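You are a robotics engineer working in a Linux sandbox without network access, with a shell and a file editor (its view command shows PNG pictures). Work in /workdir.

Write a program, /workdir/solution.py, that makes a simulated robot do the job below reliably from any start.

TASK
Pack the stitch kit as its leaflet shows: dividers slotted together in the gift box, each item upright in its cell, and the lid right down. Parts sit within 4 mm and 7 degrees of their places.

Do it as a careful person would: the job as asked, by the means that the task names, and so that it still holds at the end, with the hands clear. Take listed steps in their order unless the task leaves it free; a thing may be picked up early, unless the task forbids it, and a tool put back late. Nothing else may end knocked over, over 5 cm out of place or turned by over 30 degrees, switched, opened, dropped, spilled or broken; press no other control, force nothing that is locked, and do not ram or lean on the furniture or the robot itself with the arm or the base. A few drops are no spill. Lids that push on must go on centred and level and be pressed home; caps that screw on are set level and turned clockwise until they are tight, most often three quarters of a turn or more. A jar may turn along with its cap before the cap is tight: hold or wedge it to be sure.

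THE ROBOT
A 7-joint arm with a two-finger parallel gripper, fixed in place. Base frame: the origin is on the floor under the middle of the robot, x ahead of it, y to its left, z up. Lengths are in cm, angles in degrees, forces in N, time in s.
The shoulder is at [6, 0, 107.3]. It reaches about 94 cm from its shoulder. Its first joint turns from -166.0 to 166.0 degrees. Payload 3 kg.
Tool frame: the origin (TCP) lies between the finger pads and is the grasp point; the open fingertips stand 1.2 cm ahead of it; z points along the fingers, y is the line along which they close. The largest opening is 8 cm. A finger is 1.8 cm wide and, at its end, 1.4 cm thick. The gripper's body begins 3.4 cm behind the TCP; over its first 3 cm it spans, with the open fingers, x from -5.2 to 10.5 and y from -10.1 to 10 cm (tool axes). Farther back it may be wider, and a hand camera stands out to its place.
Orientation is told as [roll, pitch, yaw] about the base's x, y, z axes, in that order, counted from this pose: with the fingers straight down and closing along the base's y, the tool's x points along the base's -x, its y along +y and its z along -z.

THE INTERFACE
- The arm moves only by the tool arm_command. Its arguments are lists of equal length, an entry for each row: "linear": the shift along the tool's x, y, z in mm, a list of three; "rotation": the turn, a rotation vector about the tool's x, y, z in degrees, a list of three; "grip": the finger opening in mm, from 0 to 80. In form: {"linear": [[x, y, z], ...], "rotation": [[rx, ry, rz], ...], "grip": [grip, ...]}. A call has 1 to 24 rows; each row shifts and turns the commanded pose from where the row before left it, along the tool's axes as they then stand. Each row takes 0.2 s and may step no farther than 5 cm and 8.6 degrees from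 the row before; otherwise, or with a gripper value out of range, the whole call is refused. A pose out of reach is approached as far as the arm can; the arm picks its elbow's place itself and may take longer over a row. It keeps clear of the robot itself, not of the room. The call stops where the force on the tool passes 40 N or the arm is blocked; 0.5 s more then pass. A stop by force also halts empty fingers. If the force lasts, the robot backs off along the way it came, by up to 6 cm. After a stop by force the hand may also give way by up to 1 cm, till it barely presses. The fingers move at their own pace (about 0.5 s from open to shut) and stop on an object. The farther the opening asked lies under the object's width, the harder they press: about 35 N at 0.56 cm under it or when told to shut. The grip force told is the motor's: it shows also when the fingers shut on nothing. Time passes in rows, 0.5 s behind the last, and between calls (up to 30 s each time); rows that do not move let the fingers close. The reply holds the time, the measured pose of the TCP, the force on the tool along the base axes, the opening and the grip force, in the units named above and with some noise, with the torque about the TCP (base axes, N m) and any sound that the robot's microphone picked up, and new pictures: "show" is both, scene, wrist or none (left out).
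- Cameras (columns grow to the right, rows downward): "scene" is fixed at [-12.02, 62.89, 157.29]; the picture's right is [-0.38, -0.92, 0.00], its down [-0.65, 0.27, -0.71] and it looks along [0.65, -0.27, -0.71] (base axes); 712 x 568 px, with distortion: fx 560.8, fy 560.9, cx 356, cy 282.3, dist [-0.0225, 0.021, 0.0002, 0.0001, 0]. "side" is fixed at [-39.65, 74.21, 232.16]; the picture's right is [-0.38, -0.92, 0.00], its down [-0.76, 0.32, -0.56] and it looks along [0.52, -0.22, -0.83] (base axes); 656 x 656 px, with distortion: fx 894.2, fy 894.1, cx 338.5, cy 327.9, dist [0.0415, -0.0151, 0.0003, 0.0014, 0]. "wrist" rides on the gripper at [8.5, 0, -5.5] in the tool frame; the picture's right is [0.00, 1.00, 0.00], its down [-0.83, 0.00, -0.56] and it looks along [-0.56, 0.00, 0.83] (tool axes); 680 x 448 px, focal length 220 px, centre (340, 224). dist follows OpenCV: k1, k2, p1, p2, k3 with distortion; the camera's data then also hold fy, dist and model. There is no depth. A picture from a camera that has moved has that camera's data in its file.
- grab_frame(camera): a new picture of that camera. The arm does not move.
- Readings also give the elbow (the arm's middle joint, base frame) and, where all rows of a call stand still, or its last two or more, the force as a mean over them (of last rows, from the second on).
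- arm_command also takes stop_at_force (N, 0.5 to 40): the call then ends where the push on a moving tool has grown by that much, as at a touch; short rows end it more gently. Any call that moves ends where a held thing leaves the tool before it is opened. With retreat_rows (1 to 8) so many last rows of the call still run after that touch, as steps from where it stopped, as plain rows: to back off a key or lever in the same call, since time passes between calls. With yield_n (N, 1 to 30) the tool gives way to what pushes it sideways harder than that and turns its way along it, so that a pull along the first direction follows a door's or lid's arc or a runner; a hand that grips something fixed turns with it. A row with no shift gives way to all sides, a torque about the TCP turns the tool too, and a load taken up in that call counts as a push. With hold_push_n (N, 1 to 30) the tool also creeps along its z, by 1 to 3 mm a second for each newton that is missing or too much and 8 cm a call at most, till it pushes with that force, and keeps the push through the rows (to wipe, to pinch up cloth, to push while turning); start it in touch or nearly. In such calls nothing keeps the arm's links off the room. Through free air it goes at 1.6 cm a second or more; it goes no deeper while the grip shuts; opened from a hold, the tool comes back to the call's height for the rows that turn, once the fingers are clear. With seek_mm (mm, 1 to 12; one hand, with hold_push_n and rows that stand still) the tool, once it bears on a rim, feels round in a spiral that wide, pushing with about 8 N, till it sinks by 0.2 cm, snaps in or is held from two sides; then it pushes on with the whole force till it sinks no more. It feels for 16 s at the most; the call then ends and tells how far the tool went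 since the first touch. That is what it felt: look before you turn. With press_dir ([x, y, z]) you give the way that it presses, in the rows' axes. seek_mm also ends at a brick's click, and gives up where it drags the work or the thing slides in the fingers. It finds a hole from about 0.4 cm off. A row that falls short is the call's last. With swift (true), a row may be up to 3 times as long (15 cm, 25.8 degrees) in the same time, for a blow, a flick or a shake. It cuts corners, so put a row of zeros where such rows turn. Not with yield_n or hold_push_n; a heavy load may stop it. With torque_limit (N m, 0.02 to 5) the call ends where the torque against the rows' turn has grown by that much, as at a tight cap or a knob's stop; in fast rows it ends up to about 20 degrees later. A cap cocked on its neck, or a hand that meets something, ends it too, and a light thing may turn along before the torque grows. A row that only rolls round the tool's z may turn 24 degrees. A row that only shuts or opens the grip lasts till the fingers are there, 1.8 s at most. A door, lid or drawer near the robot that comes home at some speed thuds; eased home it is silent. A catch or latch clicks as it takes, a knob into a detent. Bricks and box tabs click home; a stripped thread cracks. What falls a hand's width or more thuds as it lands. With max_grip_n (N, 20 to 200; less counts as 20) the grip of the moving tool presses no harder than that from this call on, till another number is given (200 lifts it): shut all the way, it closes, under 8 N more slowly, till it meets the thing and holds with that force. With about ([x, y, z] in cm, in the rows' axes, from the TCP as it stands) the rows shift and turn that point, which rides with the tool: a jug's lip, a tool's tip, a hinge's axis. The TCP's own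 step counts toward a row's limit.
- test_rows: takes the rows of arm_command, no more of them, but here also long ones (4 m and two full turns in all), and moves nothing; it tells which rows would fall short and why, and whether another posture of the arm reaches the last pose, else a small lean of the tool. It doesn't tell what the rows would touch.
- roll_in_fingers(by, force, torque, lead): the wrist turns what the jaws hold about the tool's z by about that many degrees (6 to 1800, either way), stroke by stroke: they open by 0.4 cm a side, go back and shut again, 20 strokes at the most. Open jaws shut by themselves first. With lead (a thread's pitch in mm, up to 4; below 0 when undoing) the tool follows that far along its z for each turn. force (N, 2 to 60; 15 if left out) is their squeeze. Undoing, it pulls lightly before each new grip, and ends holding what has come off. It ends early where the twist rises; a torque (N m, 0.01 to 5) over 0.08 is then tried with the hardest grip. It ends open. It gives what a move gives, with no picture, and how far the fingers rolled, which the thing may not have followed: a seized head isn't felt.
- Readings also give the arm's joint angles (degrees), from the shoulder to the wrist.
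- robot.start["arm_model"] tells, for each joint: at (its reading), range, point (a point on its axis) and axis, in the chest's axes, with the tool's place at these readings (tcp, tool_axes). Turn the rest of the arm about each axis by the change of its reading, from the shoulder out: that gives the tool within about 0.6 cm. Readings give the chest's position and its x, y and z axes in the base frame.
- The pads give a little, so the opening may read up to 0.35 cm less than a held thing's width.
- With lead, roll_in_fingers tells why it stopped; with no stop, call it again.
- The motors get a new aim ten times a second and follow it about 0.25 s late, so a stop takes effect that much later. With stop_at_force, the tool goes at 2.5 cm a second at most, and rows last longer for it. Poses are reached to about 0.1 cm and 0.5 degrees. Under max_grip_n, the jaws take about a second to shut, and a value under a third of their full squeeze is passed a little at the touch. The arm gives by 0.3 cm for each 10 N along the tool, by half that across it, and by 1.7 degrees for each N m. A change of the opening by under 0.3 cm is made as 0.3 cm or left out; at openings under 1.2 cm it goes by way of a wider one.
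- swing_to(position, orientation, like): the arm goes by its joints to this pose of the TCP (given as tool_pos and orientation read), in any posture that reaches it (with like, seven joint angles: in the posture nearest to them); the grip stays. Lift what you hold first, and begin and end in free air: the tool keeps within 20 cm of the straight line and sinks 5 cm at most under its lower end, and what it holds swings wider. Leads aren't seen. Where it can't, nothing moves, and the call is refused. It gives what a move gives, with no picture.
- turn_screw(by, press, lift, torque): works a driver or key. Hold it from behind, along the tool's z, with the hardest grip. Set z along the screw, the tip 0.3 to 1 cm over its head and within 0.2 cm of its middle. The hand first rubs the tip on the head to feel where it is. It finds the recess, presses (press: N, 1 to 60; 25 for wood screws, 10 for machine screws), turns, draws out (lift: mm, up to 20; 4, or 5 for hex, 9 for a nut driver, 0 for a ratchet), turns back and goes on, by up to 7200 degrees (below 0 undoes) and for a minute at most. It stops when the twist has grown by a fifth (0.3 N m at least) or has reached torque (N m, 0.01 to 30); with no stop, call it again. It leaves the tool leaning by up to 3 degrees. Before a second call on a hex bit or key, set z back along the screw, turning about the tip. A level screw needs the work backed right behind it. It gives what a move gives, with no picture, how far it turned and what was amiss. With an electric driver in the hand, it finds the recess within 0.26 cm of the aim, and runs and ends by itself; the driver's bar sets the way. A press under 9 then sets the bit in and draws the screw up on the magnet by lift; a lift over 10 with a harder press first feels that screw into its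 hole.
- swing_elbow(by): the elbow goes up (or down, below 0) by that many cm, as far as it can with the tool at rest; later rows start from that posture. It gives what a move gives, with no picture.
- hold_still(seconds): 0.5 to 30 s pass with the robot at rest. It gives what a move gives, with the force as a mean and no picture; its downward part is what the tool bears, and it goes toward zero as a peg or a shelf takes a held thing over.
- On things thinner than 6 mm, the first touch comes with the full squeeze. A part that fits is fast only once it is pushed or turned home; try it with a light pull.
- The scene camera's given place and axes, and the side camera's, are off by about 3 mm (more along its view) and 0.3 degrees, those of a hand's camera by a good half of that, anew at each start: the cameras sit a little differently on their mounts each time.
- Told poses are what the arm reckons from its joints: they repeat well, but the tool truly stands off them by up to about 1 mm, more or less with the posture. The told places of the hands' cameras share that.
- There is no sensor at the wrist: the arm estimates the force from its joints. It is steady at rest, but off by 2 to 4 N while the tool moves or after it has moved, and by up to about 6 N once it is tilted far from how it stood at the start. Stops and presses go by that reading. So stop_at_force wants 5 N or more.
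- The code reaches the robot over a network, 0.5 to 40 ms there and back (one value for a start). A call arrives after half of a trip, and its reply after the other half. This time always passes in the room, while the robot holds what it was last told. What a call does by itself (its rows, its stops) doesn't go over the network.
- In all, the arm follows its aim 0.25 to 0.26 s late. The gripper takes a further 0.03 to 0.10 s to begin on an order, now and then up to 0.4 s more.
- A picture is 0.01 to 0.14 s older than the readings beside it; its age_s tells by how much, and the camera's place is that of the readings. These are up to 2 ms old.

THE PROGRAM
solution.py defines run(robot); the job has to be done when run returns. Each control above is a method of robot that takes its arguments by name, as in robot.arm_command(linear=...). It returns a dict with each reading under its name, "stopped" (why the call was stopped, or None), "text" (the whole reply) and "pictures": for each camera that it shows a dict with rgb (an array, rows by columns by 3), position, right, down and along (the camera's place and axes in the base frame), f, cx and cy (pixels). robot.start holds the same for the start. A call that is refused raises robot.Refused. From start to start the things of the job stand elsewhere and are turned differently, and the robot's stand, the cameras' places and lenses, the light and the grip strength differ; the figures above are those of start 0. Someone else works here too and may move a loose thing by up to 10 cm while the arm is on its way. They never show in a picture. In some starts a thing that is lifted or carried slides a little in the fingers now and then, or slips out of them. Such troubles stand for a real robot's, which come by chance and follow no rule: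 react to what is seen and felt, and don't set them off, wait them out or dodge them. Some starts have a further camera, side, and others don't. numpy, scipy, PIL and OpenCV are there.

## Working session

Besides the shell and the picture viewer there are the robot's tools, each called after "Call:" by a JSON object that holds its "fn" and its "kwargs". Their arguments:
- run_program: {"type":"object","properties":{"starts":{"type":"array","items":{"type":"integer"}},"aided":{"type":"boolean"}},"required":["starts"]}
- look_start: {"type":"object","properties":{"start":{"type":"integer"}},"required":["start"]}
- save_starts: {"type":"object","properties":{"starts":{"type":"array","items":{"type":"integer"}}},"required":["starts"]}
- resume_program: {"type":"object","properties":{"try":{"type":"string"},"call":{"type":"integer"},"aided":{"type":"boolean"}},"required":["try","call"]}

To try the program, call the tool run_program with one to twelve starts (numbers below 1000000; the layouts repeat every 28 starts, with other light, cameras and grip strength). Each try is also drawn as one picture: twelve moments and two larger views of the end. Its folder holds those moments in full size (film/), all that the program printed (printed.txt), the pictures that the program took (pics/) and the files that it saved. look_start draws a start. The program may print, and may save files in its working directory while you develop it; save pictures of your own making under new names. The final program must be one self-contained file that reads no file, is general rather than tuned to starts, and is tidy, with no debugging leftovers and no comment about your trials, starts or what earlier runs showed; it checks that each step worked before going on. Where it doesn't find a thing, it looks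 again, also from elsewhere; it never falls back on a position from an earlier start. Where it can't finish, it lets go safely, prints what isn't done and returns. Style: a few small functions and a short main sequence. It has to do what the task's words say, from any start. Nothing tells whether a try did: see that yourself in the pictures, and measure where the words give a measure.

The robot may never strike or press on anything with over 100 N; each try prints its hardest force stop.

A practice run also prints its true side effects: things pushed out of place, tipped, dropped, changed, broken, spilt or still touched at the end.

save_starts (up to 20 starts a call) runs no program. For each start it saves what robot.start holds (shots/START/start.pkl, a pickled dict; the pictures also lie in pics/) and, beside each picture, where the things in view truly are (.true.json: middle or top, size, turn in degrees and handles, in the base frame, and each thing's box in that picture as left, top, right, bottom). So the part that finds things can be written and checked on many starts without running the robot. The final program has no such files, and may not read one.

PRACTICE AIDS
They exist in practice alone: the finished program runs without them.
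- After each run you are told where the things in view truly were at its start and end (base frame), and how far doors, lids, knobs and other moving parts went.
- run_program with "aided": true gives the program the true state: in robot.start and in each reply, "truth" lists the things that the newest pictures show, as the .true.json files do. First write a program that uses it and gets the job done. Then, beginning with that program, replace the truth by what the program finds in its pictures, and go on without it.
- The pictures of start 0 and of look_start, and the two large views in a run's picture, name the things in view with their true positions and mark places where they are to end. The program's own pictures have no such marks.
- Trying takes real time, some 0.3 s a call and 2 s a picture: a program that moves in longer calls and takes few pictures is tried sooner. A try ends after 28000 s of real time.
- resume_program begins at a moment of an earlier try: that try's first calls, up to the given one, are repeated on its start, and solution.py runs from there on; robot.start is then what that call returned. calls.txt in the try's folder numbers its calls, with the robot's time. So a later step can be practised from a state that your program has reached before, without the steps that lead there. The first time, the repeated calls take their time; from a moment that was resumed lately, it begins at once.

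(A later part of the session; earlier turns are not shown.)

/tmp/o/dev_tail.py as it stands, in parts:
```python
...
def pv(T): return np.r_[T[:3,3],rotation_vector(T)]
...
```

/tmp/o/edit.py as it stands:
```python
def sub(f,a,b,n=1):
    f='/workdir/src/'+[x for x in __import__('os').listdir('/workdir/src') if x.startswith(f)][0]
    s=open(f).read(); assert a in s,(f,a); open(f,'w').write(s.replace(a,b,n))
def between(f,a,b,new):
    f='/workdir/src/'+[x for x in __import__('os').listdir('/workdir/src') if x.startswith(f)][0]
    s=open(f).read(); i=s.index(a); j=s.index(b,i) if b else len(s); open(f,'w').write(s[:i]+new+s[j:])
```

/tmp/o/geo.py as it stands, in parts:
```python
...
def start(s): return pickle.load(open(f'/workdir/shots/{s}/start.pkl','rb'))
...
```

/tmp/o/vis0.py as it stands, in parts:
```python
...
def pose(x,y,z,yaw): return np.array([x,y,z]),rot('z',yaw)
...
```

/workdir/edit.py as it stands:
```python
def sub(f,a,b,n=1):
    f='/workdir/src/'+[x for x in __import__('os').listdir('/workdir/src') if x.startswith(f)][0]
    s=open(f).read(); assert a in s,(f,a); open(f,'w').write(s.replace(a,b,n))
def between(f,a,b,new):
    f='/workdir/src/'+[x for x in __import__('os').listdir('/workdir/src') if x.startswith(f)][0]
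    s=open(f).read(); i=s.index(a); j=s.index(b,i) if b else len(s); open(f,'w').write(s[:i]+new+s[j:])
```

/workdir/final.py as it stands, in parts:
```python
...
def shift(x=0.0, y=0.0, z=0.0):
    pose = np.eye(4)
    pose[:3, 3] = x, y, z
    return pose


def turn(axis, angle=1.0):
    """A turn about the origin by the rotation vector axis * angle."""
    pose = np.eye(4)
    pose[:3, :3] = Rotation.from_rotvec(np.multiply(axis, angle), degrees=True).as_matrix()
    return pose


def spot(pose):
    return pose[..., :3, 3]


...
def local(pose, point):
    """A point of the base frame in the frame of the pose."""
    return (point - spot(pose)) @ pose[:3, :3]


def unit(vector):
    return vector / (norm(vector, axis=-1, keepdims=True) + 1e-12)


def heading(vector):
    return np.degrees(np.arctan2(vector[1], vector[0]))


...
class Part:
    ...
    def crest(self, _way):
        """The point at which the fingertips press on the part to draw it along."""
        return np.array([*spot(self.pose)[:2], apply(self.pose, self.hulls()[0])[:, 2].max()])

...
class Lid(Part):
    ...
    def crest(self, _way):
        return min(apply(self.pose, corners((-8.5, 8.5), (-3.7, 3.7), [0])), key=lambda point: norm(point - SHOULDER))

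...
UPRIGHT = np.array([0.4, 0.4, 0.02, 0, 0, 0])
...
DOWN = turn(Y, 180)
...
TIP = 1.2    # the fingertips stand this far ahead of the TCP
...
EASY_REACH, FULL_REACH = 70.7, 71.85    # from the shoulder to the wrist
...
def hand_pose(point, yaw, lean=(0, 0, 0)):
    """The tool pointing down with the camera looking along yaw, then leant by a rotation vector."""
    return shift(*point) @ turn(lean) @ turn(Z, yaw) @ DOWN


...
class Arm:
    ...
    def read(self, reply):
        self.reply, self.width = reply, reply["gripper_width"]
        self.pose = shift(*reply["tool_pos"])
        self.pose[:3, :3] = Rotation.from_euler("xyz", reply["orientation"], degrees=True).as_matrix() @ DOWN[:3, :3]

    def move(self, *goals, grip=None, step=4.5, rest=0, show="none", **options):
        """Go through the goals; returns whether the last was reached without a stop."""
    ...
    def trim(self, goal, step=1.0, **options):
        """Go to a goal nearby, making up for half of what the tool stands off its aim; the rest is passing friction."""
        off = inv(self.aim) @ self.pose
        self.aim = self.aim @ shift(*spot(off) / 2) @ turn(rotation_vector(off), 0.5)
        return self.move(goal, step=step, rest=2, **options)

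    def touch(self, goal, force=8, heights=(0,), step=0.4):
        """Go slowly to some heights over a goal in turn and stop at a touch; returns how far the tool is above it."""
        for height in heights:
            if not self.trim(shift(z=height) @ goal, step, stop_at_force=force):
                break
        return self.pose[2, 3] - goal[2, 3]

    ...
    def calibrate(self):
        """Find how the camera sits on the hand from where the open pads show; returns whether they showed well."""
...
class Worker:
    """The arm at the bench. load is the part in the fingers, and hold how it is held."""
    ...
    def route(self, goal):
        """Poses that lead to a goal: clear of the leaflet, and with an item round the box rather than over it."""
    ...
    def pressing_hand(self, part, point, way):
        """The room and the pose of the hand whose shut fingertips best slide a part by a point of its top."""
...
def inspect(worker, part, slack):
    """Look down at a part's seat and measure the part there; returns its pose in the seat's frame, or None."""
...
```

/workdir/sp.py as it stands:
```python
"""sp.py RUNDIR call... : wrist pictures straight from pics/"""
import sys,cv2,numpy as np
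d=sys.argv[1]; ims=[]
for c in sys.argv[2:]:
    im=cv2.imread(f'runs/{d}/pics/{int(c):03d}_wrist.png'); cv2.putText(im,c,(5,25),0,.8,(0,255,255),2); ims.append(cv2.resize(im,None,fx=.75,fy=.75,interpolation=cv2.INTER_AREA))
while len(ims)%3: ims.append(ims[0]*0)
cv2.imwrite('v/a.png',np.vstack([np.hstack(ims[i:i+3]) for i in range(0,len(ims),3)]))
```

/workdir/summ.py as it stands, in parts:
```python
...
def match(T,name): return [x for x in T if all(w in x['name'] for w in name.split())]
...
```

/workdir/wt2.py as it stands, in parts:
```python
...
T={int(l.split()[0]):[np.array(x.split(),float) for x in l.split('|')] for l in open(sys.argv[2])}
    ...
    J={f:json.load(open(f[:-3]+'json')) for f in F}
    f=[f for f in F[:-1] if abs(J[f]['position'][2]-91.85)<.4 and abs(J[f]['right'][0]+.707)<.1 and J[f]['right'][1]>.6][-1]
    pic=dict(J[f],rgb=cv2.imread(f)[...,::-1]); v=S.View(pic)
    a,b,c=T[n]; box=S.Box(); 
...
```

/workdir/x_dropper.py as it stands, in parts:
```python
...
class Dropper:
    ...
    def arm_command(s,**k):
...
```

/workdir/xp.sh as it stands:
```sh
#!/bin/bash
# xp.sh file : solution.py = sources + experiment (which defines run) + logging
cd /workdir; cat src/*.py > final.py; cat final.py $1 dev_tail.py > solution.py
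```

View /workdir/v/a.png

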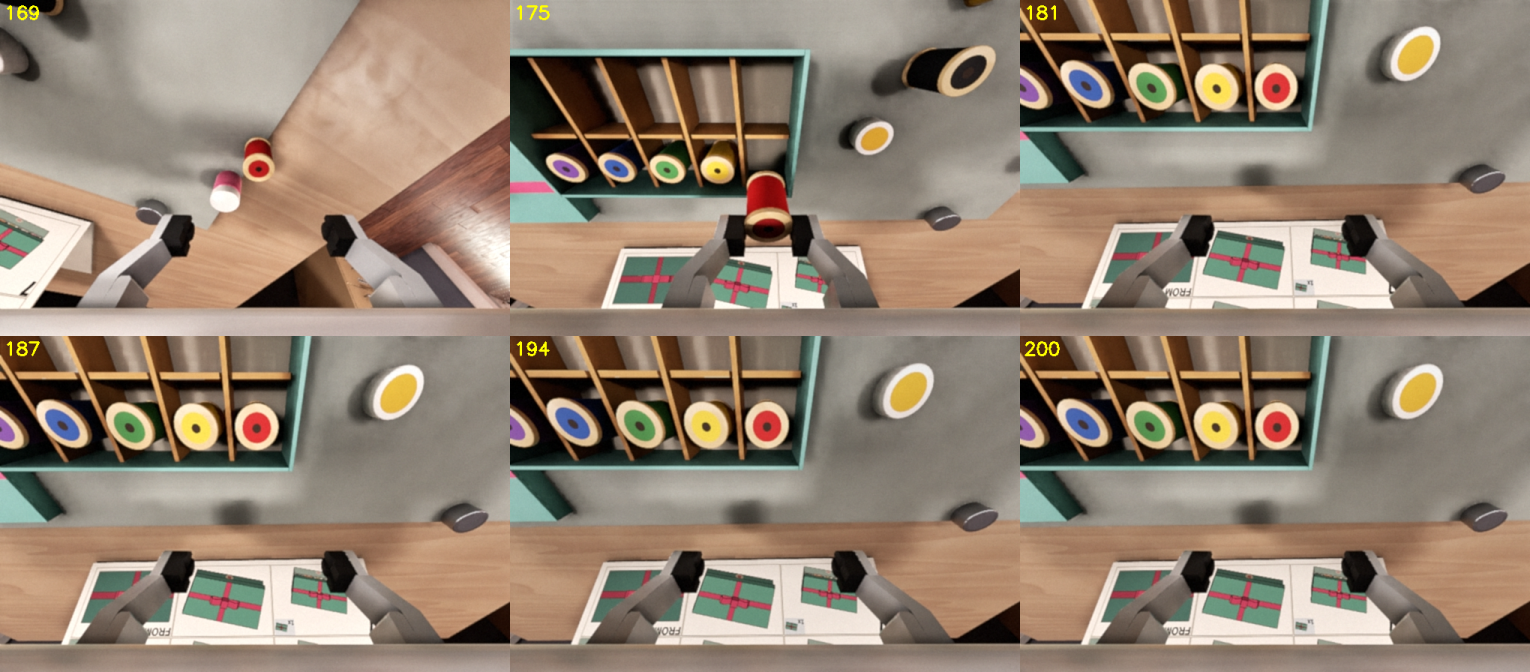

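```bash
cd /workdir && python3 sp.py 044_start132 257 263 268 275 276 277 && for c in 257 263 268 275 276 277; do echo $c $(cat runs/044_start132/pics/${c}_wrist.json | cut -c1-140); done
```

```text
257 {"position": [28.99, 51.82, 88.72], "right": [-0.8639, 0.5037, -0.0025], "down": [0.4155, 0.7154, 0.5619], "along": [0.2847, 0.4843, -0.8273
263 {"position": [45.45, 30.48, 88.69], "right": [-0.698, 0.7161, 0.0021], "down": [0.5933, 0.5765, 0.5619], "along": [0.4011, 0.3935, -0.8272],
268 {"position": [50.03, 35.2, 91.86], "right": [-0.7026, 0.7116, -0.0015], "down": [0.5894, 0.5831, 0.5592], "along": [0.3988, 0.392, -0.8291],
275 {"position": [49.96, 35.25, 91.44], "right": [-0.6962, 0.7179, -0.0012], "down": [0.5935, 0.5765, 0.5616], "along": [0.4039, 0.3903, -0.8274
276 {"position": [54.81, 34.21, 93.07], "right": [-0.6964, 0.7177, -0.0013], "down": [0.5934, 0.5768, 0.5614], "along": [0.4038, 0.3902, -0.8274
277 {"position": [87.07, 13.24, 89.15], "right": [-0.7369, -0.6761, 0.0014], "down": [-0.5584, 0.6097, 0.5626], "along": [-0.3812, 0.4138, -0.82
```

View /workdir/v/a.png

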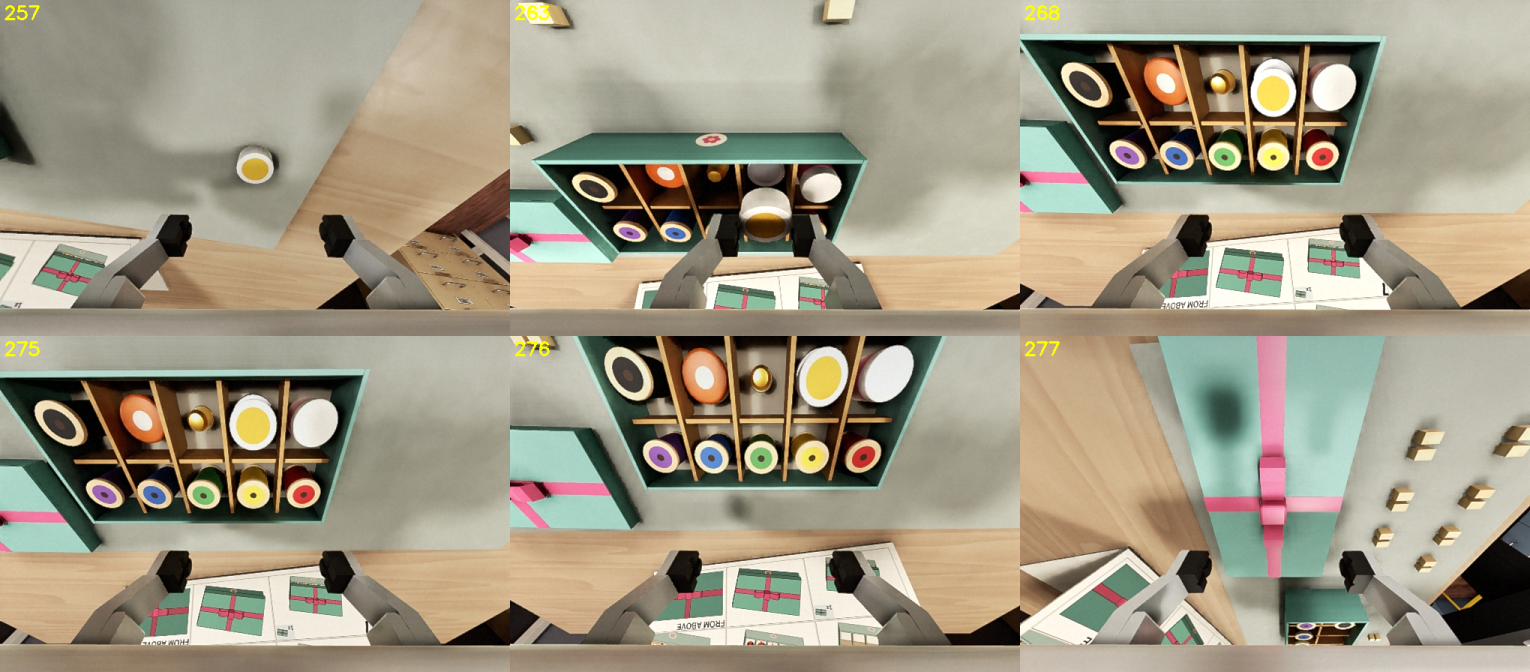

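```bash
cd /workdir && python3 - <<'EOF'
s=open('wt2.py').read()
old=s[s.index("    f=[f for f in F[:-1]"):s.index("    pic=dict")]
s=s.replace(old,"""    a=T[n][0]; t=np.radians(a[3]); R=np.array([[np.cos(t),-np.sin(t)],[np.sin(t),np.cos(t)]])
    seat=a[1:3]+R@(-4.3,-2.75)
    f=[f for f in F if np.linalg.norm(np.array(J[f]['position'][:2])-seat)<2.8 and 90.5<J[f]['position'][2]<93][-1]
    print(f[-13:-10],'of',F[-1][-13:-10],end=' ')
""")
open('wt2.py','w').write(s)
EOF
export OMP_NUM_THREADS=1 OPENBLAS_NUM_THREADS=1; python3 wt2.py 044 m44.txt | cut -c1-110
```

```text
275 of 292 132 fit 0.69 z 79.60 white tin [-0.3  1.7] = 1.7 mm r 1.15 | pin true [-0.3 -1.5] |  red [-0.5  0.1
261 of 278 133 fit 0.54 z 79.65 white tin [ 1.6 -0.6] = 1.7 mm r 1.17 | pin true [-0.1  1.3] |  red [-0.2 -0.5
260 of 277 134 fit 0.62 z 79.63 white tin [0.4 1. ] = 1.1 mm r 1.16 | pin true [-0.1 -0.1] |  red [-0.4  1. ] 
288 of 319 135 fit 0.75 z 79.62 white tin [-0.8 -0.9] = 1.2 mm r 1.19 | pin true [ 0.4 -2.2] |  red [ 0.2 -0.8
275 of 292 136 fit 0.77 z 79.39 white tin [-1.4 -1.3] = 1.9 mm r 1.19 | pin true [-0.1 -1.5] |  red [-0.1  0.4
292 of 309 137 fit 0.42 z 79.44 white tin [-0.6  0.7] = 0.9 mm r 1.19 | pin true [ 1.  -0.1] |  red [-0.   1.3
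300 of 317 138 fit 0.54 z 79.36 white tin [-0.7 -0.1] = 0.7 mm r 1.16 | pin true [ 0.6 -0.8] |  red [ 0.7 -0. 
295 of 313 139 fit 0.74 z 79.72 white tin [0.6 0.1] = 0.6 mm r 1.15 | pin true [-0.8  2. ] |  red [ 0.3 -0.5] 
256 of 274 140 fit 0.55 z 79.58 white tin [-0.3  0.2] = 0.4 mm r 1.15 | pin true [-1.5 -0.1] |  red [ 0.3 -0.2
285 of 303 141 fit 0.74 z 79.56 white tin [ 1.6 -1.4] = 2.1 mm r 1.14 | pin true [-0.4 -0.1] |  red [2.8 1.1] 
270 of 288 142 fit 0.66 z 79.35 white tin [-0.7  1.9] = 2.0 mm r 1.17 | pin true [0.6 0.6] |  red [-0.9  0.9] 
253 of 270 157 fit 0.69 z 79.47 white tin [ 0.2 -0.3] = 0.4 mm r 1.16 | pin true [ 1.1 -1.5] |  red [-0.2  0.5
```

```bash
cd /workdir && ls -t *.py | head -40; grep -l "item_seated\|slide" *.py | head; grep -n "note(" src/*.py | cut -c1-170; sed -n 140,185p runs/044_start141/calls.txt | tr '\n' ';' | cut -c1-1500
```

```text
wt2.py
wt.py
meas.py
solution.py
final.py
x_lid2.py
x_lid.py
l3.py
l2.py
l1.py
off.py
sp.py
e1.py
t8.py
t60.py
t59.py
t58.py
t57.py
x_wedge.py
t54.py
t56.py
t55.py
t53.py
t52.py
t51.py
t50.py
t48.py
t49.py
t47.py
t46.py
x_far.py
ksim.py
t45.py
t44.py
t43.py
fin.py
t42.py
t41.py
t38.py
t40.py
e1.py
final.py
ksim.py
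solution.py
x_far.py
src/40_bench.py:83:        note("mat", score)
src/40_bench.py:165:        note("follow", part.name, score, pv(inv(part.pose) @ pose))
src/40_bench.py:168:            note("   then", score, pv(inv(part.pose) @ pose))
src/40_bench.py:184:                    note("found", part.name, score, local(self.box.pose, spot(pose)), tilt_of(pose))
src/50_arm.py:141:        note("calibrated", score, pv(seen_at))
src/60_moves.py:172:        note("take", part.name, short, pv(hold.grip @ DOWN), pv(hand))
src/60_moves.py:196:            note("slid", way, arm.reply["ft_force"], arm.reply["tool_pos"], pv(hand @ DOWN))
src/60_moves.py:220:        note("closed", self.arm.width)
src/60_moves.py:237:            note("LOST", self.load.name)
src/60_moves.py:254:        note("held", part.name, pv(inv(part.pose) @ pose), "SLID" if norm(rotation_vector(inv(part.pose) @ pose)) > 2 else "")
src/60_moves.py:296:        note("put down", self.load.name, index, pv(pose))
src/70_job.py:29:    note("box", pv(bench.box.pose), "mat", pv(inv(bench.box.pose) @ bench.mat.pose), bench.mat.half, "leaflet", pv(inv(bench.box.pose) @ bench.leaflet.po
src/70_job.py:46:    note("inspect", part.name, score, pv(inv(bench.seat(part)) @ pose))
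src/70_job.py:100:    note("pinch", index, width)
src/70_job.py:134:    note("slope", pv(slope), tilt_of(slope))
src/70_job.py:143:    note("pushed", raised[2, 3], pv(inv(edge) @ arm.pose), arm.reply["ft_force"])
src/70_job.py:172:    note("slot", left, aside, pv(inv(goal) @ arm.pose))
src/70_job.py:183:        note("back out", view and bench.confirm([view], bench.box)[0])
src/70_job.py:262:    note("plan", item.name, least)
src/70_job.py:296:    note("drop", item.name, short, pv(inv(worker.bench.seat(item)) @ worker.carried().pose))
src/70_job.py:331:    note("lid plan", hold and pv(hold.grip @ DOWN))
src/70_job.py:350:    note("lid", left, pv(inv(hand(0.2, 0)) @ arm.pose))
src/70_job.py:379:    note("lid on", score, pv(error))
140 349.7 s arm_command;141 353.0 s arm_command;142 354.4 s arm_command;143 355.5 s arm_command;144 358.8 s arm_command;145 361.1 s arm_command;146 364.3 s arm_command;147 365.7 s arm_command;148 366.9 s arm_command;149 369.1 s arm_command;150 372.6 s arm_command;151 375.5 s arm_command;152 376.6 s arm_command;153 378.2 s arm_command;154 379.9 s arm_command;155 382.2 s arm_command;156 385.7 s arm_command;157 388.0 s arm_command;158 389.2 s arm_command;159 390.9 s arm_command;160 392.6 s arm_command;161 394.9 s arm_command;162 398.4 s arm_command;163 400.9 s arm_command;164 402.0 s arm_command;165 403.9 s arm_command;166 405.9 s arm_command;167 408.2 s arm_command;168 412.1 s arm_command;169 414.6 s arm_command;170 415.8 s arm_command;171 417.7 s arm_command;172 419.4 s arm_command;173 421.7 s arm_command;174 426.5 s arm_command;175 430.1 s arm_command;176 433.4 s arm_command;177 434.8 s arm_command;178 435.9 s arm_command;179 440.8 s arm_command;180 443.3 s arm_command;181 445.9 s arm_command;182 447.4 s arm_command;183 448.5 s arm_command;184 450.6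 s arm_command;185 455.1 s arm_command;
```

```bash
cd /workdir && cat x_lid2.py; echo -----; cat e1.py | head -40; echo ----; ls runs/044_start141/pics/*.png | sed 's/.*\///' | tr '\n' ' '; wc -l runs/044_start141/calls.txt; head -12 runs/044_start141/calls.txt; for c in 181 187 194 200 207; do cat runs/044_start141/pics/${c}_wrist.json | cut -c1-60; echo; done
```

```text
def rig(robot, cal):
    r = robot.arm_command(linear=[[0,0,-15]]*2+[[0,0,0]]*2, rotation=[[0,0,0]]*4, grip=[0]*4, show="wrist")
    robot.start = r
    w = Worker(robot); w.arm.grip = 0
    w.arm.mount = inv(shift(*cal[:3]) @ turn(cal[3:])) @ CAMERA_MOUNT
    t = [t for t in r['truth'] if 'teal gift' in t['name']][0]
    w.bench.box.pose = shift(*t['centre']) @ turn(Z, t['yaw']) @ shift(z=2.3)
    w.bench.mat.pose = w.bench.box.pose @ shift(0, -1.6, -4.6)
    return w

def tb(w):
    t = [t for t in w.arm.reply['truth'] if 'teal gift' in t['name']][0]; c = t['centre']
    return np.round([(c[0]-c[1])*.7071, (c[0]+c[1])*.7071, t['yaw']], 2)

def run(robot):
    w = rig(robot, np.array([0.06, 0.19, 0.18, -0.01, -0.0, 0.01])); b = w.bench; box = b.box
    w.load, w.hold = b.lid, Hold(shift(*[0.0, 0.0, 1.4]) @ turn([0.0, -0.0, 0.0]) @ DOWN, 2.16)
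    for side, e in [(1,(0,0,0)),(-1,(0,0,0)),(1,(.25,.25,0)),(-1,(-.25,-.25,0)),(1,(-.25,-.25,0)),(-1,(.25,.25,0)),(1,(.25,-.25,0)),(-1,(.25,-.25,0)),(1,(0,0,1)),(-1,(0,0,-1))]:
        w.bring(lambda: shift(*-15 * box.pose[:3, 1]) @ hand_at_seat(w, shift(z=4)))
        h = w.hold; t0 = tb(w); bp = spot(box.pose)
        w.hold = Hold(shift(e[0], e[1]) @ turn(Z, e[2]) @ h.grip, h.width)
        ok = press_on(w, side); t1 = tb(w)
        w.hold = h
        w.arm.move(shift(z=3.5) @ w.arm.aim, step=1)
        print(side, e, ok, 'boxerr', np.round([(bp[0]-bp[1])*.7071, (bp[0]+bp[1])*.7071, heading(box.pose[:3,0])]-t0, 2), 'moved', np.round(t1-t0,2), np.round(tb(w)-t1,2), np.round(spot(h.grip),2), np.round(rotation_vector(h.grip@DOWN),1), _notes[-3:] if not ok else '')
-----
from edit import *
sub('20', '''        return [(self.pose @ shift(*self.half[k] * out) @ turn(Z, heading(out) + 90), self.half[1 - k]) for k, out, _ in SIDES]''',
'''        return [(self.pose @ shift(*self.half[k] * out) @ turn(Z, heading(out) + 90), self.half[1 - k])
                for k, out, _ in SIDES]''')
sub('20', '''        edges = [line((-self.half, y, 1.5), (self.half, y, 1.5), REDDER, Z + np.sign(y) * Y, 0.2) for y in (-0.15, 0.15)]''',
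'''        edges = [line((-self.half, y, 1.5), (self.half, y, 1.5), REDDER, Z + np.sign(y) * Y, 0.2)
                 for y in (-0.15, 0.15)]''')
sub('30', '''            self.maps[name] = np.clip(1 - 10 * np.max(misses, axis=0), self.colour("lit brown") if name == "brown" else 0, 1)''',
'''            least = self.colour("lit brown") if name == "brown" else 0
            self.maps[name] = np.clip(1 - 10 * np.max(misses, axis=0), least, 1)''')
sub('30', '''    nudges = [shift(*way * axis) for axis, free in zip(np.eye(3), slack) if free > 0.3 for way in (-0.8, -0.3, 0.3, 0.8)]''',
'''    nudges = [shift(*way * axis) for axis, free in zip(np.eye(3), slack) if free > 0.3
              for way in (-0.8, -0.3, 0.3, 0.8)]''')
sub('40', '''            before = min((side for side, _ in self.mat.sides()), key=lambda side: local(side, spot(pose))[1]) @ turn(X, 90)''',
'''            nearest_side = min((side for side, _ in self.mat.sides()), key=lambda side: local(side, spot(pose))[1])
            before = nearest_side @ turn(X, 90)''')
sub('40', '''        return self.ground(apply(self.mat.pose, corners(*(span(-h - margin, h + margin, spacing) for h in self.mat.half), [0])))''',
'''        along, across = (span(-half, half, spacing) for half in self.mat.half + margin)
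        return self.ground(apply(self.mat.pose, corners(along, across, [0])))''')
sub('40', '''            turns = np.vstack([yaws(15) @ turn(Y, pitch) @ turn(X, roll) for pitch in (-22, 0, 22) for roll in (-45, 0, 45, 90)])
            yield showing("brown", np.vstack([self.grid(1.2, 4) + height * Z for height in range(6)]), 0.5, turns), ASKEW''',
'''            turns = np.vstack([yaws(15) @ turn(Y, pitch) @ turn(X, roll)
                               for pitch in (-22, 0, 22) for roll in (-45, 0, 45, 90)])
            layers = np.vstack([self.grid(1.2, 4) + height * Z for height in range(6)])
            yield showing("brown", layers, 0.5, turns), ASKEW''')
sub('50', '''    return np.vstack([finger, finger * (1, -1, 1), BALLS[:, :3]]), np.concatenate([np.zeros(2 * len(finger)), BALLS[:, 3]])''',
'''    middles = np.vstack([finger, finger * (1, -1, 1), BALLS[:, :3]])
    return middles, np.concatenate([np.zeros(2 * len(finger)), BALLS[:, 3]])''')
sub('50', '''        score, seen_at = fit([view], Pads(self.width), np.eye(4), (0.3, 0.3, 0.3, 0.1, 0.1, 0.15), (12, 9, 6, 4, 3, 2, 2))''',
'''        score, seen_at = fit([view], Pads(self.width), np.eye(4), (0.3, 0.3, 0.3, 0.1, 0.1, 0.15), (12, 9))''')
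sub('60', '''SURVEY = [(-36, -3, 20), (-30, -13, 10), (-15, -3, 20), (2, -3, 20), (13, -11, 10), (25, -3, 20)]    # over the mat: x, y, lean''',
'''# where the camera goes over the mat: x, y and its lean
SURVEY = [(-36, -3, 20), (-30, -13, 10), (-15, -3, 20), (2, -3, 20), (13, -11, 10), (25, -3, 20)]''')
sub('60', '''    fits = [fit([view], lid, start, ASKEW / 2, (*wide, 6, 4, 3, 2, 2)) for start in starts for wide in ((), (24, 16, 12, 9))]''',
'''    fits = [fit([view], lid, start, ASKEW / 2, wide) for start in starts for wide in ((), (24, 16, 12, 9))]''')
sub('60', '''(0.3, 0.05, 0.05, 0, 0.5, 0.5), (9, 6, 4, 3, 2, 2))])[1]''', '''(0.3, 0.05, 0.05, 0, 0.5, 0.5), [9])])[1]''')
sub('70', '''    score, lid.pose = best(fit([view], lid, start, ASKEW / 2, (12, 9, 6, 4, 3, 2, 2)) for start in (lid.pose, bench.seat(lid)))''',
'''    score, lid.pose = best(fit([view], lid, start, ASKEW / 2, (12, 9)) for start in (lid.pose, bench.seat(lid)))''')
sub('30', '''def fit(views, part, pose, slack, radii=(6, 4, 3, 2, 2)):''', '''def fit(views, part, pose, slack, wide=()):''')
sub('30', '''    slack tells how far it may plausibly shift and turn along its own axes.
----
000_scene.png 000_side.png 000_wrist.png 001_scene.png 003_wrist.png 005_wrist.png 006_wrist.png 008_wrist.png 009_wrist.png 010_wrist.png 012_wrist.png 013_wrist.png 020_wrist.png 024_wrist.png 031_wrist.png 033_wrist.png 034_wrist.png 041_wrist.png 045_wrist.png 052_wrist.png 056_wrist.png 058_wrist.png 064_wrist.png 068_wrist.png 077_wrist.png 079_wrist.png 085_wrist.png 089_wrist.png 098_wrist.png 099_wrist.png 105_wrist.png 109_wrist.png 118_wrist.png 119_wrist.png 125_wrist.png 131_wrist.png 132_wrist.png 138_wrist.png 143_wrist.png 144_wrist.png 150_wrist.png 156_wrist.png 157_wrist.png 163_wrist.png 168_wrist.png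 169_wrist.png 175_wrist.png 181_wrist.png 187_wrist.png 194_wrist.png 200_wrist.png 207_wrist.png 208_wrist.png 214_wrist.png 219_wrist.png 220_wrist.png 226_wrist.png 231_wrist.png 232_wrist.png 238_wrist.png 243_wrist.png 244_wrist.png 250_wrist.png 255_wrist.png 256_wrist.png 262_wrist.png 267_wrist.png 273_wrist.png 275_wrist.png 280_wrist.png 285_wrist.png 286_wrist.png 287_wrist.png 294_wrist.png 303_wrist.png 263 runs/044_start141/calls.txt
1 0.1 s grab_frame
2 4.4 s arm_command
3 5.5 s arm_command
4 8.8 s arm_command
5 10.9 s arm_command
6 13.2 s arm_command
7 15.5 s arm_command
8 17.6 s arm_command
9 19.8 s arm_command
10 54.0 s arm_command
11 57.1 s arm_command
12 60.5 s arm_command
{"position": [44.31, 48.98, 91.29], "right": [-0.6937, 0.720

{"position": [44.2, 48.86, 90.92], "right": [-0.6935, 0.7204

{"position": [44.28, 48.92, 90.99], "right": [-0.6938, 0.720

{"position": [44.23, 48.92, 91.0], "right": [-0.6938, 0.7202

{"position": [44.24, 48.9, 91.07], "right": [-0.6938, 0.7202
```

```bash
cd /workdir && cat > x_nudge.py <<'EOF'


def rig(robot):
    r = robot.arm_command(linear=[[0,0,-20]]*3+[[0,0,0]]*2, rotation=[[0,0,0]]*5, grip=[min(80,10*robot.start['gripper_width']+5)]*5, show="both")
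    robot.start = r
    w = Worker(robot); b = w.bench
    t = [t for t in r['truth'] if 'teal gift' in t['name']][0]
    b.box.pose = shift(*t['centre']) @ turn(Z, t['yaw']) @ shift(z=2.3)
    b.mat.pose = b.box.pose @ shift(0, -1.6, -4.6)
    w.arm.move(b.box.pose @ hand_pose((0, -8, 17), 90, (-20, 0, 0))); print('cal', w.arm.calibrate())
    for d in b.dividers: d.pose = b.seat(d); b.packed.append(d)
    for i in b.items[:5]: i.pose = b.seat(i); b.packed.append(i)
    return w

def tr(w, name):
    T = w.arm.reply['truth']
    t = [t for t in T if 'teal gift' in t['name']][0]; s = [t for t in T if name in t['name']][0]
    return np.round(10*local(shift(*t['centre']) @ turn(Z, t['yaw']), np.array(s['centre'])), 1)

def run(robot):
    w = rig(robot); b = w.bench; arm = w.arm; item = b.items[4]
    print([ (t['name'], t['centre']) for t in arm.reply['truth'] if 'spool' in t['name'] or 'gift' in t['name']])
    for stroke in (1, 2):
        e = inspect(w, item, UPRIGHT); print('seen', np.round(10*spot(e),1), tr(w, 'red'))
        way = stroke * spot(b.seat(item) - item.pose) * (1, 1, 0)
        room, hand = w.pressing_hand(item, item.crest(way) - 0.5 * way, way)
        B = inv(b.seat(item) @ shift(z=item.half_height))
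        print('room', room, 'hand', np.round(pv(B @ hand @ shift(z=TIP) @ DOWN),2))
        press = dict(hold_push_n=7, press_dir=(-hand[2, :3]).tolist())
        def rep(s): print('  ', s, np.round(spot(B @ arm.pose @ shift(z=TIP)),2), np.round(B[:3,:3] @ arm.reply['ft_force'],1), arm.reply['stopped'])
        arm.move(*w.route(shift(z=3) @ hand), grip=0, rest=2); rep('above')
        arm.touch(shift(z=-0.3) @ hand, 6); rep('touch')
        arm.move(rest=3, show='wrist', **press); rep('press'); print('     ', tr(w,'red'))
        arm.trim(shift(*way) @ arm.pose, 0.15, show='wrist', **press); rep('slid'); print('     ', tr(w,'red'))
        arm.trim(shift(z=4) @ arm.pose); rep('up')
    e = inspect(w, item, UPRIGHT); print('seen', np.round(10*spot(e),1), tr(w, 'red'))
EOF
./xp.sh x_nudge.py; python3 -c "import solution"
```

```text
(no output)
```

Call:
{"fn": "resume_program", "kwargs": {"try": "044_start141", "call": 163, "aided": true}}

```text
start 141: the program ran to its end; ended at 433 s after 16 calls; force stops 0; side effects: none; picture: runs/045_start141/film.png
truly, at the start (base frame, cm): teal gift box middle [49.1, 42.1, 77.2], turned -45.0 degrees; long divider middle [39.6, 32.5, 76.4], turned -45.0 degrees; short divider middle [55.2, 23.3, 76.4], turned 45.0 degrees; short divider middle [58.8, 19.7, 76.4], turned 45.0 degrees; short divider middle [62.5, 16.0, 76.4], turned 45.0 degrees; short divider middle [66.2, 12.3, 76.4], turned 45.0 degrees; red thread spool middle [20.8, 69.9, 76.8], turned -65.0 degrees; yellow thread spool middle [35.6, 30.9, 76.8], turned 26.0 degrees; green thread spool middle [15.6, 60.1, 76.8], turned -59.0 degrees; blue thread spool middle [46.1, 31.5, 76.8], turned -85.0 degrees; purple thread spool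 middle [21.4, 61.4, 76.8], turned 11.0 degrees; black thread spool middle [31.7, 54.5, 76.8], turned -54.0 degrees; pink bead pot middle [25.2, 73.0, 76.7], turned -85.0 degrees; brass thimble middle [27.4, 52.4, 76.0], turned 157.0 degrees; orange tape measure middle [29.0, 34.8, 75.4], turned 14.0 degrees; silver pin tin middle [36.5, 74.8, 75.7], turned 103.0 degrees
truly, at the end (base frame, cm): teal gift box middle [49.6, 42.4, 77.2], turned -46.0 degrees; long divider middle [49.7, 42.4, 76.8], turned -46.0 degrees; short divider middle [51.2, 40.9, 76.8], turned 43.0 degrees; short divider middle [54.1, 37.8, 76.8], turned 43.0 degrees; short divider middle [48.2, 43.9, 76.8], turned 44.0 degrees; short divider middle [45.2, 47.0, 76.8], turned 44.0 degrees; red thread spool middle [45.8, 50.4, 77.2], turned -95.0 degrees; yellow thread spool middle [48.7, 47.5, 77.2], turned 26.0 degrees; green thread spool middle [51.6, 44.3, 77.2], turned -89.0 degrees; blue thread spool middle [54.5, 41.2, 77.2], turned -85.0 degrees; purple thread spool middle [57.6, 38.1, 77.2], turned -19.0 degrees; black thread spool middle [31.8, 54.5, 76.8], turned -54.0 degrees; pink bead pot middle [25.2, 73.0, 76.7], turned -85.0 degrees; brass thimble middle [27.4, 52.4, 76.0], turned 157.0 degrees; orange tape measure middle [29.0, 34.7, 75.4], turned 15.0 degrees; silver pin tin middle [36.5, 74.8, 75.7], turned 103.0 degrees
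cal True
[('teal gift box', [49.6, 42.4, 77.2]), ('red thread spool', [45.9, 50.3, 77.2]), ('yellow thread spool', [48.7, 47.5, 77.2]), ('green thread spool', [51.6, 44.3, 77.2]), ('blue thread spool', [54.5, 41.2, 77.2]), ('purple thread spool', [57.6, 38.1, 77.2]), ('black thread spool', [31.8, 54.5, 76.8])]
seen [3.5 0.8 0. ] [-82.5  28.3   0. ]
room 0.7748689005468025 hand [ 0.52  0.13  0.   -0.    0.   90.  ]
   above [0.53 0.13 3.02] [ 1.2 -0.6 -1. ] None
   touch [ 0.53  0.24 -0.01] [ 2.4 -1.9  2.4] stopped in row 10: the force on the tool changed by as much as was asked; the commanded pose now lies on the row's line, as far along as the tool got
   press [ 0.53  0.27 -0.01] [ 2.7 -3.7  8. ] None
      [-82.5  28.3   0. ]
   slid [ 0.22  0.18 -0.01] [ 2.7 -3.4  7.3] None
      [-83.2  29.    0. ]
   up [0.14 0.18 3.62] [ 0.8 -0.8 -0.1] None
seen [3.1 0.9 0. ] [-83.2  29.    0. ]
room 0.6000000029342472 hand [ 0.63  0.18  0.   -0.    0.   90.  ]
   above [0.55 0.1  2.66] [ 1.1 -1.5  1.8] None
   touch [ 0.55  0.24 -0.02] [ 2.1 -0.6  2.1] stopped in row 9: the force on the tool changed by as much as was asked; the commanded pose now lies on the row's line, as far along as the tool got
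   press [ 0.56  0.26 -0.02] [ 2.1 -2.6  7.4] None
      [-83.2  29.    0. ]
   slid [-0.03  0.16 -0.01] [4.9 0.7 6.1] None
      [-83.9  28.2   0. ]
   up [-0.08  0.15  3.79] [1.4 0.  2. ] None
seen [2.2 0.8 0. ] [-83.9  28.2   0. ]
```

```bash
cd /workdir && python3 - <<'EOF'
s=open('x_nudge.py').read()
s=s[:s.index('def run(robot):')]+'''def run(robot):
    w = rig(robot); b = w.bench; arm = w.arm
    for k, force, length, step, back in [(4,7,.6,.15,0),(4,7,.9,.15,0),(4,3,.6,.15,0),(4,14,.6,.15,0),(4,7,.6,.05,0),(4,7,.6,.4,0),(4,7,.6,.15,.7),(4,7,.6,.15,-.7),(2,7,.6,.15,0),(2,7,.9,.15,0),(2,3,.6,.15,0),(2,14,.6,.15,0)]:
        item = b.items[k]
        e0 = spot(inspect(w, item, UPRIGHT))
        d = np.array([-np.sign(e0[0]), 0, 0]); way = length * b.box.pose[:3,:3] @ d
        room, hand = w.pressing_hand(item, item.crest(way) - 0.5 * way - back * unit(way), way)
        B = inv(b.seat(item) @ shift(z=item.half_height))
        press = dict(hold_push_n=force, press_dir=(-hand[2, :3]).tolist())
        arm.move(*w.route(shift(z=3) @ hand), grip=0, rest=2)
        arm.touch(shift(z=-0.3) @ hand, 6)
        arm.move(rest=3, **press); p0 = spot(B @ arm.pose)
        arm.trim(shift(*way) @ arm.pose, step, **press); p1 = spot(B @ arm.pose)
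        arm.trim(shift(z=4) @ arm.pose)
        e1 = spot(inspect(w, item, UPRIGHT))
        print(item.name, force, length, step, back, 'yaw', round(pv(B @ hand @ DOWN)[5]), 'from', np.round(10*e0[:2],1), 'hand', np.round(10*(p1-p0),1), 'item', np.round(10*(e1-e0)[:2],1))
'''
open('x_nudge2.py','w').write(s)
EOF
./xp.sh x_nudge2.py; python3 -c "import solution"
```

```text
(no output)
```

Call:
{"fn": "resume_program", "kwargs": {"try": "044_start141", "call": 163, "aided": true}}

```text
start 141: the program ran to its end; ended at 609 s after 87 calls; force stops 0; side effects: none; picture: runs/046_start141/film.png
truly, at the start (base frame, cm): teal gift box middle [49.1, 42.1, 77.2], turned -45.0 degrees; long divider middle [39.6, 32.5, 76.4], turned -45.0 degrees; short divider middle [55.2, 23.3, 76.4], turned 45.0 degrees; short divider middle [58.8, 19.7, 76.4], turned 45.0 degrees; short divider middle [62.5, 16.0, 76.4], turned 45.0 degrees; short divider middle [66.2, 12.3, 76.4], turned 45.0 degrees; red thread spool middle [20.8, 69.9, 76.8], turned -65.0 degrees; yellow thread spool middle [35.6, 30.9, 76.8], turned 26.0 degrees; green thread spool middle [15.6, 60.1, 76.8], turned -59.0 degrees; blue thread spool middle [46.1, 31.5, 76.8], turned -85.0 degrees; purple thread spool middle [21.4, 61.4, 76.8], turned 11.0 degrees; black thread spool middle [31.7, 54.5, 76.8], turned -54.0 degrees; pink bead pot middle [25.2, 73.0, 76.7], turned -85.0 degrees; brass thimble middle [27.4, 52.4, 76.0], turned 157.0 degrees; orange tape measure middle [29.0, 34.8, 75.4], turned 14.0 degrees; silver pin tin middle [36.5, 74.8, 75.7], turned 103.0 degrees
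truly, at the end (base frame, cm): teal gift box middle [49.6, 42.5, 77.2], turned -46.0 degrees; long divider middle [49.7, 42.5, 76.8], turned -46.0 degrees; short divider middle [51.2, 41.0, 76.8], turned 43.0 degrees; short divider middle [54.2, 37.8, 76.8], turned 43.0 degrees; short divider middle [48.2, 44.0, 76.8], turned 44.0 degrees; short divider middle [45.2, 47.0, 76.8], turned 44.0 degrees; red thread spool middle [45.7, 50.8, 77.2], turned -95.0 degrees; yellow thread spool middle [48.7, 47.5, 77.2], turned 26.0 degrees; green thread spool middle [51.8, 44.3, 77.2], turned -89.0 degrees; blue thread spool middle [54.5, 41.2, 77.2], turned -85.0 degrees; purple thread spool middle [57.6, 38.1, 77.2], turned -19.0 degrees; black thread spool middle [31.8, 54.5, 76.8], turned -54.0 degrees; pink bead pot middle [25.2, 73.0, 76.7], turned -85.0 degrees; brass thimble middle [27.4, 52.4, 76.0], turned 157.0 degrees; orange tape measure middle [29.0, 34.7, 75.4], turned 15.0 degrees; silver pin tin middle [36.5, 74.8, 75.7], turned 103.0 degrees
cal True
red spool 7 0.6 0.15 0 yaw 90 from [3.5 0.9] hand [-5.1  0.  -0.1] item [-0.1  0.1]
red spool 7 0.9 0.15 0 yaw 90 from [3.5 1. ] hand [-8.3  0.3  0.1] item [-4.9 -0.7]
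red spool 3 0.6 0.15 0 yaw 180 from [-1.4  0.3] hand [ 6.2 -0.  -0.1] item [1.3 0.5]
red spool 14 0.6 0.15 0 yaw 180 from [-0.1  0.8] hand [ 3.   1.  -0.1] item [0.5 0.3]
red spool 7 0.6 0.05 0 yaw -180 from [0.5 1.1] hand [-5.7  1.3 -0. ] item [-1.  1.]
red spool 7 0.6 0.4 0 yaw -180 from [-0.6  2.1] hand [5.4 0.  0.3] item [0.8 0.3]
red spool 7 0.6 0.15 0.7 yaw 90 from [0.3 2.4] hand [-5.6  0.2 -0.1] item [-1.4  0.2]
red spool 7 0.6 0.15 -0.7 yaw 90 from [-1.1  2.6] hand [5.5 0.7 0.2] item [0.1 0.1]
green spool 7 0.6 0.15 0 yaw 90 from [0.2 0.6] hand [-6.1 -0.2  0.1] item [-0.1 -0. ]
green spool 7 0.9 0.15 0 yaw 90 from [0.2 0.5] hand [-9.3  0.2  0. ] item [-0.2  0.1]
green spool 3 0.6 0.15 0 yaw 90 from [-0.   0.6] hand [5.9 0.5 0.1] item [1.8 0.3]
green spool 14 0.6 0.15 0 yaw 90 from [1.8 1. ] hand [-4.6  1.3 -0. ] item [-0.1  0.1]
```

```bash
cd /workdir && cat > nud.py <<'EOF'
import glob,re,numpy as np,collections
first=collections.defaultdict(list)
for f in sorted(glob.glob('runs/0[23]*/notes.txt')):
    run=f.split('/')[1]; seq=collections.defaultdict(list)
    for l in open(f):
        m=re.match(r'\[(\d+)\] inspect (.*?) ([\d.]+) \[(.*?)\]',l)
        if m and 'divider' not in m[2]:
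            v=np.array(m[4].split(),float); seq[m[2]].append(v[:3])
    for n,s in seq.items():
        s=[v for v in s if np.linalg.norm(v)<1.8 and abs(v[2])<.1]
        if not s: continue
        first[n].append(np.linalg.norm(s[0]))
        if np.linalg.norm(s[0])>.3: print(run,n,[tuple(int(round(10*x)) for x in v[:2]) for v in s][:1],[round(10*float(np.linalg.norm(v)),1) for v in s])
for n,e in first.items(): e=np.array(e); print(n,len(e),'median',round(10*np.median(e),1),'>2.7:',(e>.27).sum(),'>4:',(e>.4).sum())
EOF
python3 nud.py
```

```text
021_start21 pin tin [(0, -5)] [5.0, 1.6]
022_start1 white tin [(5, 2)] [5.1, 1.2]
022_start4 white tin [(3, -8)] [8.7, 1.4]
022_start6 pin tin [(1, 6)] [5.5, 3.8, 2.5]
022_start6 white tin [(4, 11)] [11.5, 1.4]
028_start13 white tin [(-4, -3)] [5.5, 1.7]
028_start16 purple spool [(4, 0)] [3.8, 3.4, 2.5]
028_start19 white tin [(1, -5)] [5.5, 1.7]
028_start20 pin tin [(0, -3)] [3.0, 1.6]
028_start7 purple spool [(0, -5)] [5.0, 2.8]
028_start7 white tin [(2, -6)] [6.6, 1.9]
030_start62 white tin [(0, 6)] [5.9, 2.6]
034_start74 white tin [(-3, -8)] [8.8, 1.3]
034_start80 white tin [(3, 0)] [3.0, 1.4]
034_start83 white tin [(6, -6)] [8.4, 0.8]
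035_start89 white tin [(-4, 4)] [5.2, 1.1]
035_start90 white tin [(2, 10)] [9.8, 2.0]
035_start91 white tin [(3, -9)] [9.5, 1.7]
036_start101 black spool [(4, 1)] [3.8, 2.9, 0.8]
036_start102 white tin [(-4, -8)] [8.5, 1.0]
036_start103 white tin [(4, -9)] [10.4, 0.9]
036_start116 white tin [(3, -8)] [9.0, 1.5]
036_start96 white tin [(-3, 3)] [4.2, 1.6]
purple spool 80 median 0.8 >2.7: 2 >4: 1
blue spool 80 median 0.8 >2.7: 1 >4: 0
green spool 80 median 0.7 >2.7: 0 >4: 0
yellow spool 80 median 0.9 >2.7: 0 >4: 0
red spool 77 median 0.9 >2.7: 0 >4: 0
pin tin 76 median 0.6 >2.7: 3 >4: 2
tape measure 76 median 0.5 >2.7: 0 >4: 0
thimble 76 median 0.7 >2.7: 0 >4: 0
bead pot 76 median 0.6 >2.7: 0 >4: 0
black spool 75 median 0.8 >2.7: 1 >4: 0
white tin 75 median 1.0 >2.7: 17 >4: 16
```

```bash
cd /workdir && python3 - <<'EOF'
s=open('x_nudge.py').read()
s=s[:s.index('def run(robot):')]+'''def run(robot):
    w = rig(robot); b = w.bench; arm = w.arm
    # item, axis, force, length, tilt of the face (trailing end low), where the contact is (behind the middle), lead of the contact on the face
    for k, ax, force, length, tilt, at, lead in [(2,0,6,.5,12,1.39,-.4),(2,0,6,.5,12,1.39,-.4),(2,1,6,.5,12,1.39,-.4),(2,1,6,.5,12,1.39,-.4),
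            (2,0,6,.5,10,1.0,-.9),(2,0,6,.5,10,1.0,-.9),(2,0,6,.5,-10,0,.9),(2,0,6,.5,-10,0,.9),
            (2,0,2,.9,0,.45,0),(2,0,2,.9,0,.45,0),(3,0,2,.9,0,.45,0),(3,1,2,.9,0,.45,0)]:
        item = b.items[k]
        e0 = spot(inspect(w, item, UPRIGHT))
        d = -np.sign(e0[ax]) * np.eye(3)[ax]; u = b.box.pose[:3,:3] @ d; way = length * u
        point = item.crest(way) - at * u
        hands = np.array([shift(*point) @ turn(np.cross(u, Z), tilt) @ shift(*-lead * u) @ turn(Z, heading(u) + yaw) @ DOWN @ shift(z=-TIP) for yaw in (0, 180)])
        rooms = w.room(hands, 0, item, reach=FULL_REACH); hand = hands[rooms.argmax()]
        if rooms.max() < -1: print('no room', rooms); continue
        B = inv(b.seat(item) @ shift(z=item.half_height))
        press = dict(hold_push_n=force, press_dir=(-hand[2, :3]).tolist())
        arm.move(*w.route(shift(z=3) @ hand), grip=0, rest=2)
        sh = arm.touch(shift(z=-0.3) @ hand, 6)
        arm.move(rest=3, **press); p0 = spot(B @ arm.pose)
        arm.trim(shift(*way) @ arm.pose, .15, **press); p1 = spot(B @ arm.pose)
        arm.trim(shift(z=4) @ arm.pose)
        e1 = spot(inspect(w, item, UPRIGHT))
        print(item.name, ax, force, length, tilt, at, 'room', round(rooms.max(),2), round(sh,2), 'from', np.round(10*e0[:2],1), 'hand', np.round(10*(p1-p0),1), 'item', np.round(10*(e1-e0)[:2],1))
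'''
open('x_nudge3.py','w').write(s)
EOF
./xp.sh x_nudge3.py; python3 -c "import solution"
```

```text
(no output)
```

Call:
{"fn": "resume_program", "kwargs": {"try": "044_start141", "call": 163, "aided": true}}

```text
start 141: the program ran to its end; ended at 650 s after 91 calls; force stops 0; side effects: none; picture: runs/047_start141/film.png
truly, at the start (base frame, cm): teal gift box middle [49.1, 42.1, 77.2], turned -45.0 degrees; long divider middle [39.6, 32.5, 76.4], turned -45.0 degrees; short divider middle [55.2, 23.3, 76.4], turned 45.0 degrees; short divider middle [58.8, 19.7, 76.4], turned 45.0 degrees; short divider middle [62.5, 16.0, 76.4], turned 45.0 degrees; short divider middle [66.2, 12.3, 76.4], turned 45.0 degrees; red thread spool middle [20.8, 69.9, 76.8], turned -65.0 degrees; yellow thread spool middle [35.6, 30.9, 76.8], turned 26.0 degrees; green thread spool middle [15.6, 60.1, 76.8], turned -59.0 degrees; blue thread spool middle [46.1, 31.5, 76.8], turned -85.0 degrees; purple thread spool middle [21.4, 61.4, 76.8], turned 11.0 degrees; black thread spool middle [31.7, 54.5, 76.8], turned -54.0 degrees; pink bead pot middle [25.2, 73.0, 76.7], turned -85.0 degrees; brass thimble middle [27.4, 52.4, 76.0], turned 157.0 degrees; orange tape measure middle [29.0, 34.8, 75.4], turned 14.0 degrees; silver pin tin middle [36.5, 74.8, 75.7], turned 103.0 degrees
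truly, at the end (base frame, cm): teal gift box middle [49.6, 42.4, 77.2], turned -46.0 degrees; long divider middle [49.7, 42.4, 76.8], turned -46.0 degrees; short divider middle [51.2, 40.9, 76.8], turned 43.0 degrees; short divider middle [54.2, 37.8, 76.8], turned 43.0 degrees; short divider middle [48.2, 43.9, 76.8], turned 44.0 degrees; short divider middle [45.2, 47.0, 76.8], turned 44.0 degrees; red thread spool middle [45.9, 50.3, 77.2], turned -95.0 degrees; yellow thread spool middle [48.5, 47.5, 77.2], turned 27.0 degrees; green thread spool middle [52.0, 44.7, 77.2], turned -89.0 degrees; blue thread spool middle [54.5, 41.2, 77.2], turned -85.0 degrees; purple thread spool middle [57.6, 38.1, 77.2], turned -19.0 degrees; black thread spool middle [31.8, 54.5, 76.8], turned -54.0 degrees; pink bead pot middle [25.2, 73.0, 76.7], turned -85.0 degrees; brass thimble middle [27.4, 52.4, 76.0], turned 157.0 degrees; orange tape measure middle [29.0, 34.7, 75.4], turned 15.0 degrees; silver pin tin middle [36.5, 74.8, 75.7], turned 103.0 degrees
cal True
green spool 0 6 0.5 12 1.39 room 0.7 0.27 from [0.3 0.5] hand [-3.4  0.8 -0.1] item [-3.2  0.7]
green spool 0 6 0.5 12 1.39 room 0.7 0.25 from [-2.9  1.2] hand [ 4.6  0.  -0.2] item [4.7 0.1]
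green spool 1 6 0.5 12 1.39 room 0.47 0.25 from [1.8 1.4] hand [ 0.  -3.7 -0.2] item [-0.2 -2.9]
green spool 1 6 0.5 12 1.39 room 0.83 0.22 from [ 1.6 -1.5] hand [-0.7  5.  -0.1] item [-0.9  5.9]
green spool 0 6 0.5 10 1.0 room 0.77 0.28 from [0.7 4.3] hand [-4.8  0.2 -0.1] item [-0.6  0.2]
green spool 0 6 0.5 10 1.0 room 0.75 0.28 from [0.2 4.5] hand [-4.7  0.8 -0.3] item [-0.5  0. ]
green spool 0 6 0.5 -10 0 room 0.75 0.27 from [-0.4  4.5] hand [3.9 0.8 1. ] item [0.3 0.1]
green spool 0 6 0.5 -10 0 room 0.73 0.28 from [-0.   4.7] hand [4.3 0.4 0.9] item [-0.1 -0.1]
green spool 0 2 0.9 0 0.45 room 0.73 0.28 from [-0.2  4.7] hand [ 8.8  0.1 -1.1] item [-0.   0.2]
green spool 0 2 0.9 0 0.45 room 0.71 0.26 from [-0.2  4.9] hand [9.2 0.5 0.1] item [0.9 0.8]
yellow spool 0 2 0.9 0 0.45 room 1.03 0.29 from [0.1 1. ] hand [-8.8  0.  -0.1] item [-0.4 -0. ]
yellow spool 1 2 0.9 0 0.45 room 0.98 0.25 from [-0.3  0.9] hand [-0.  -8.4  0.1] item [-0.5 -0.9]
```

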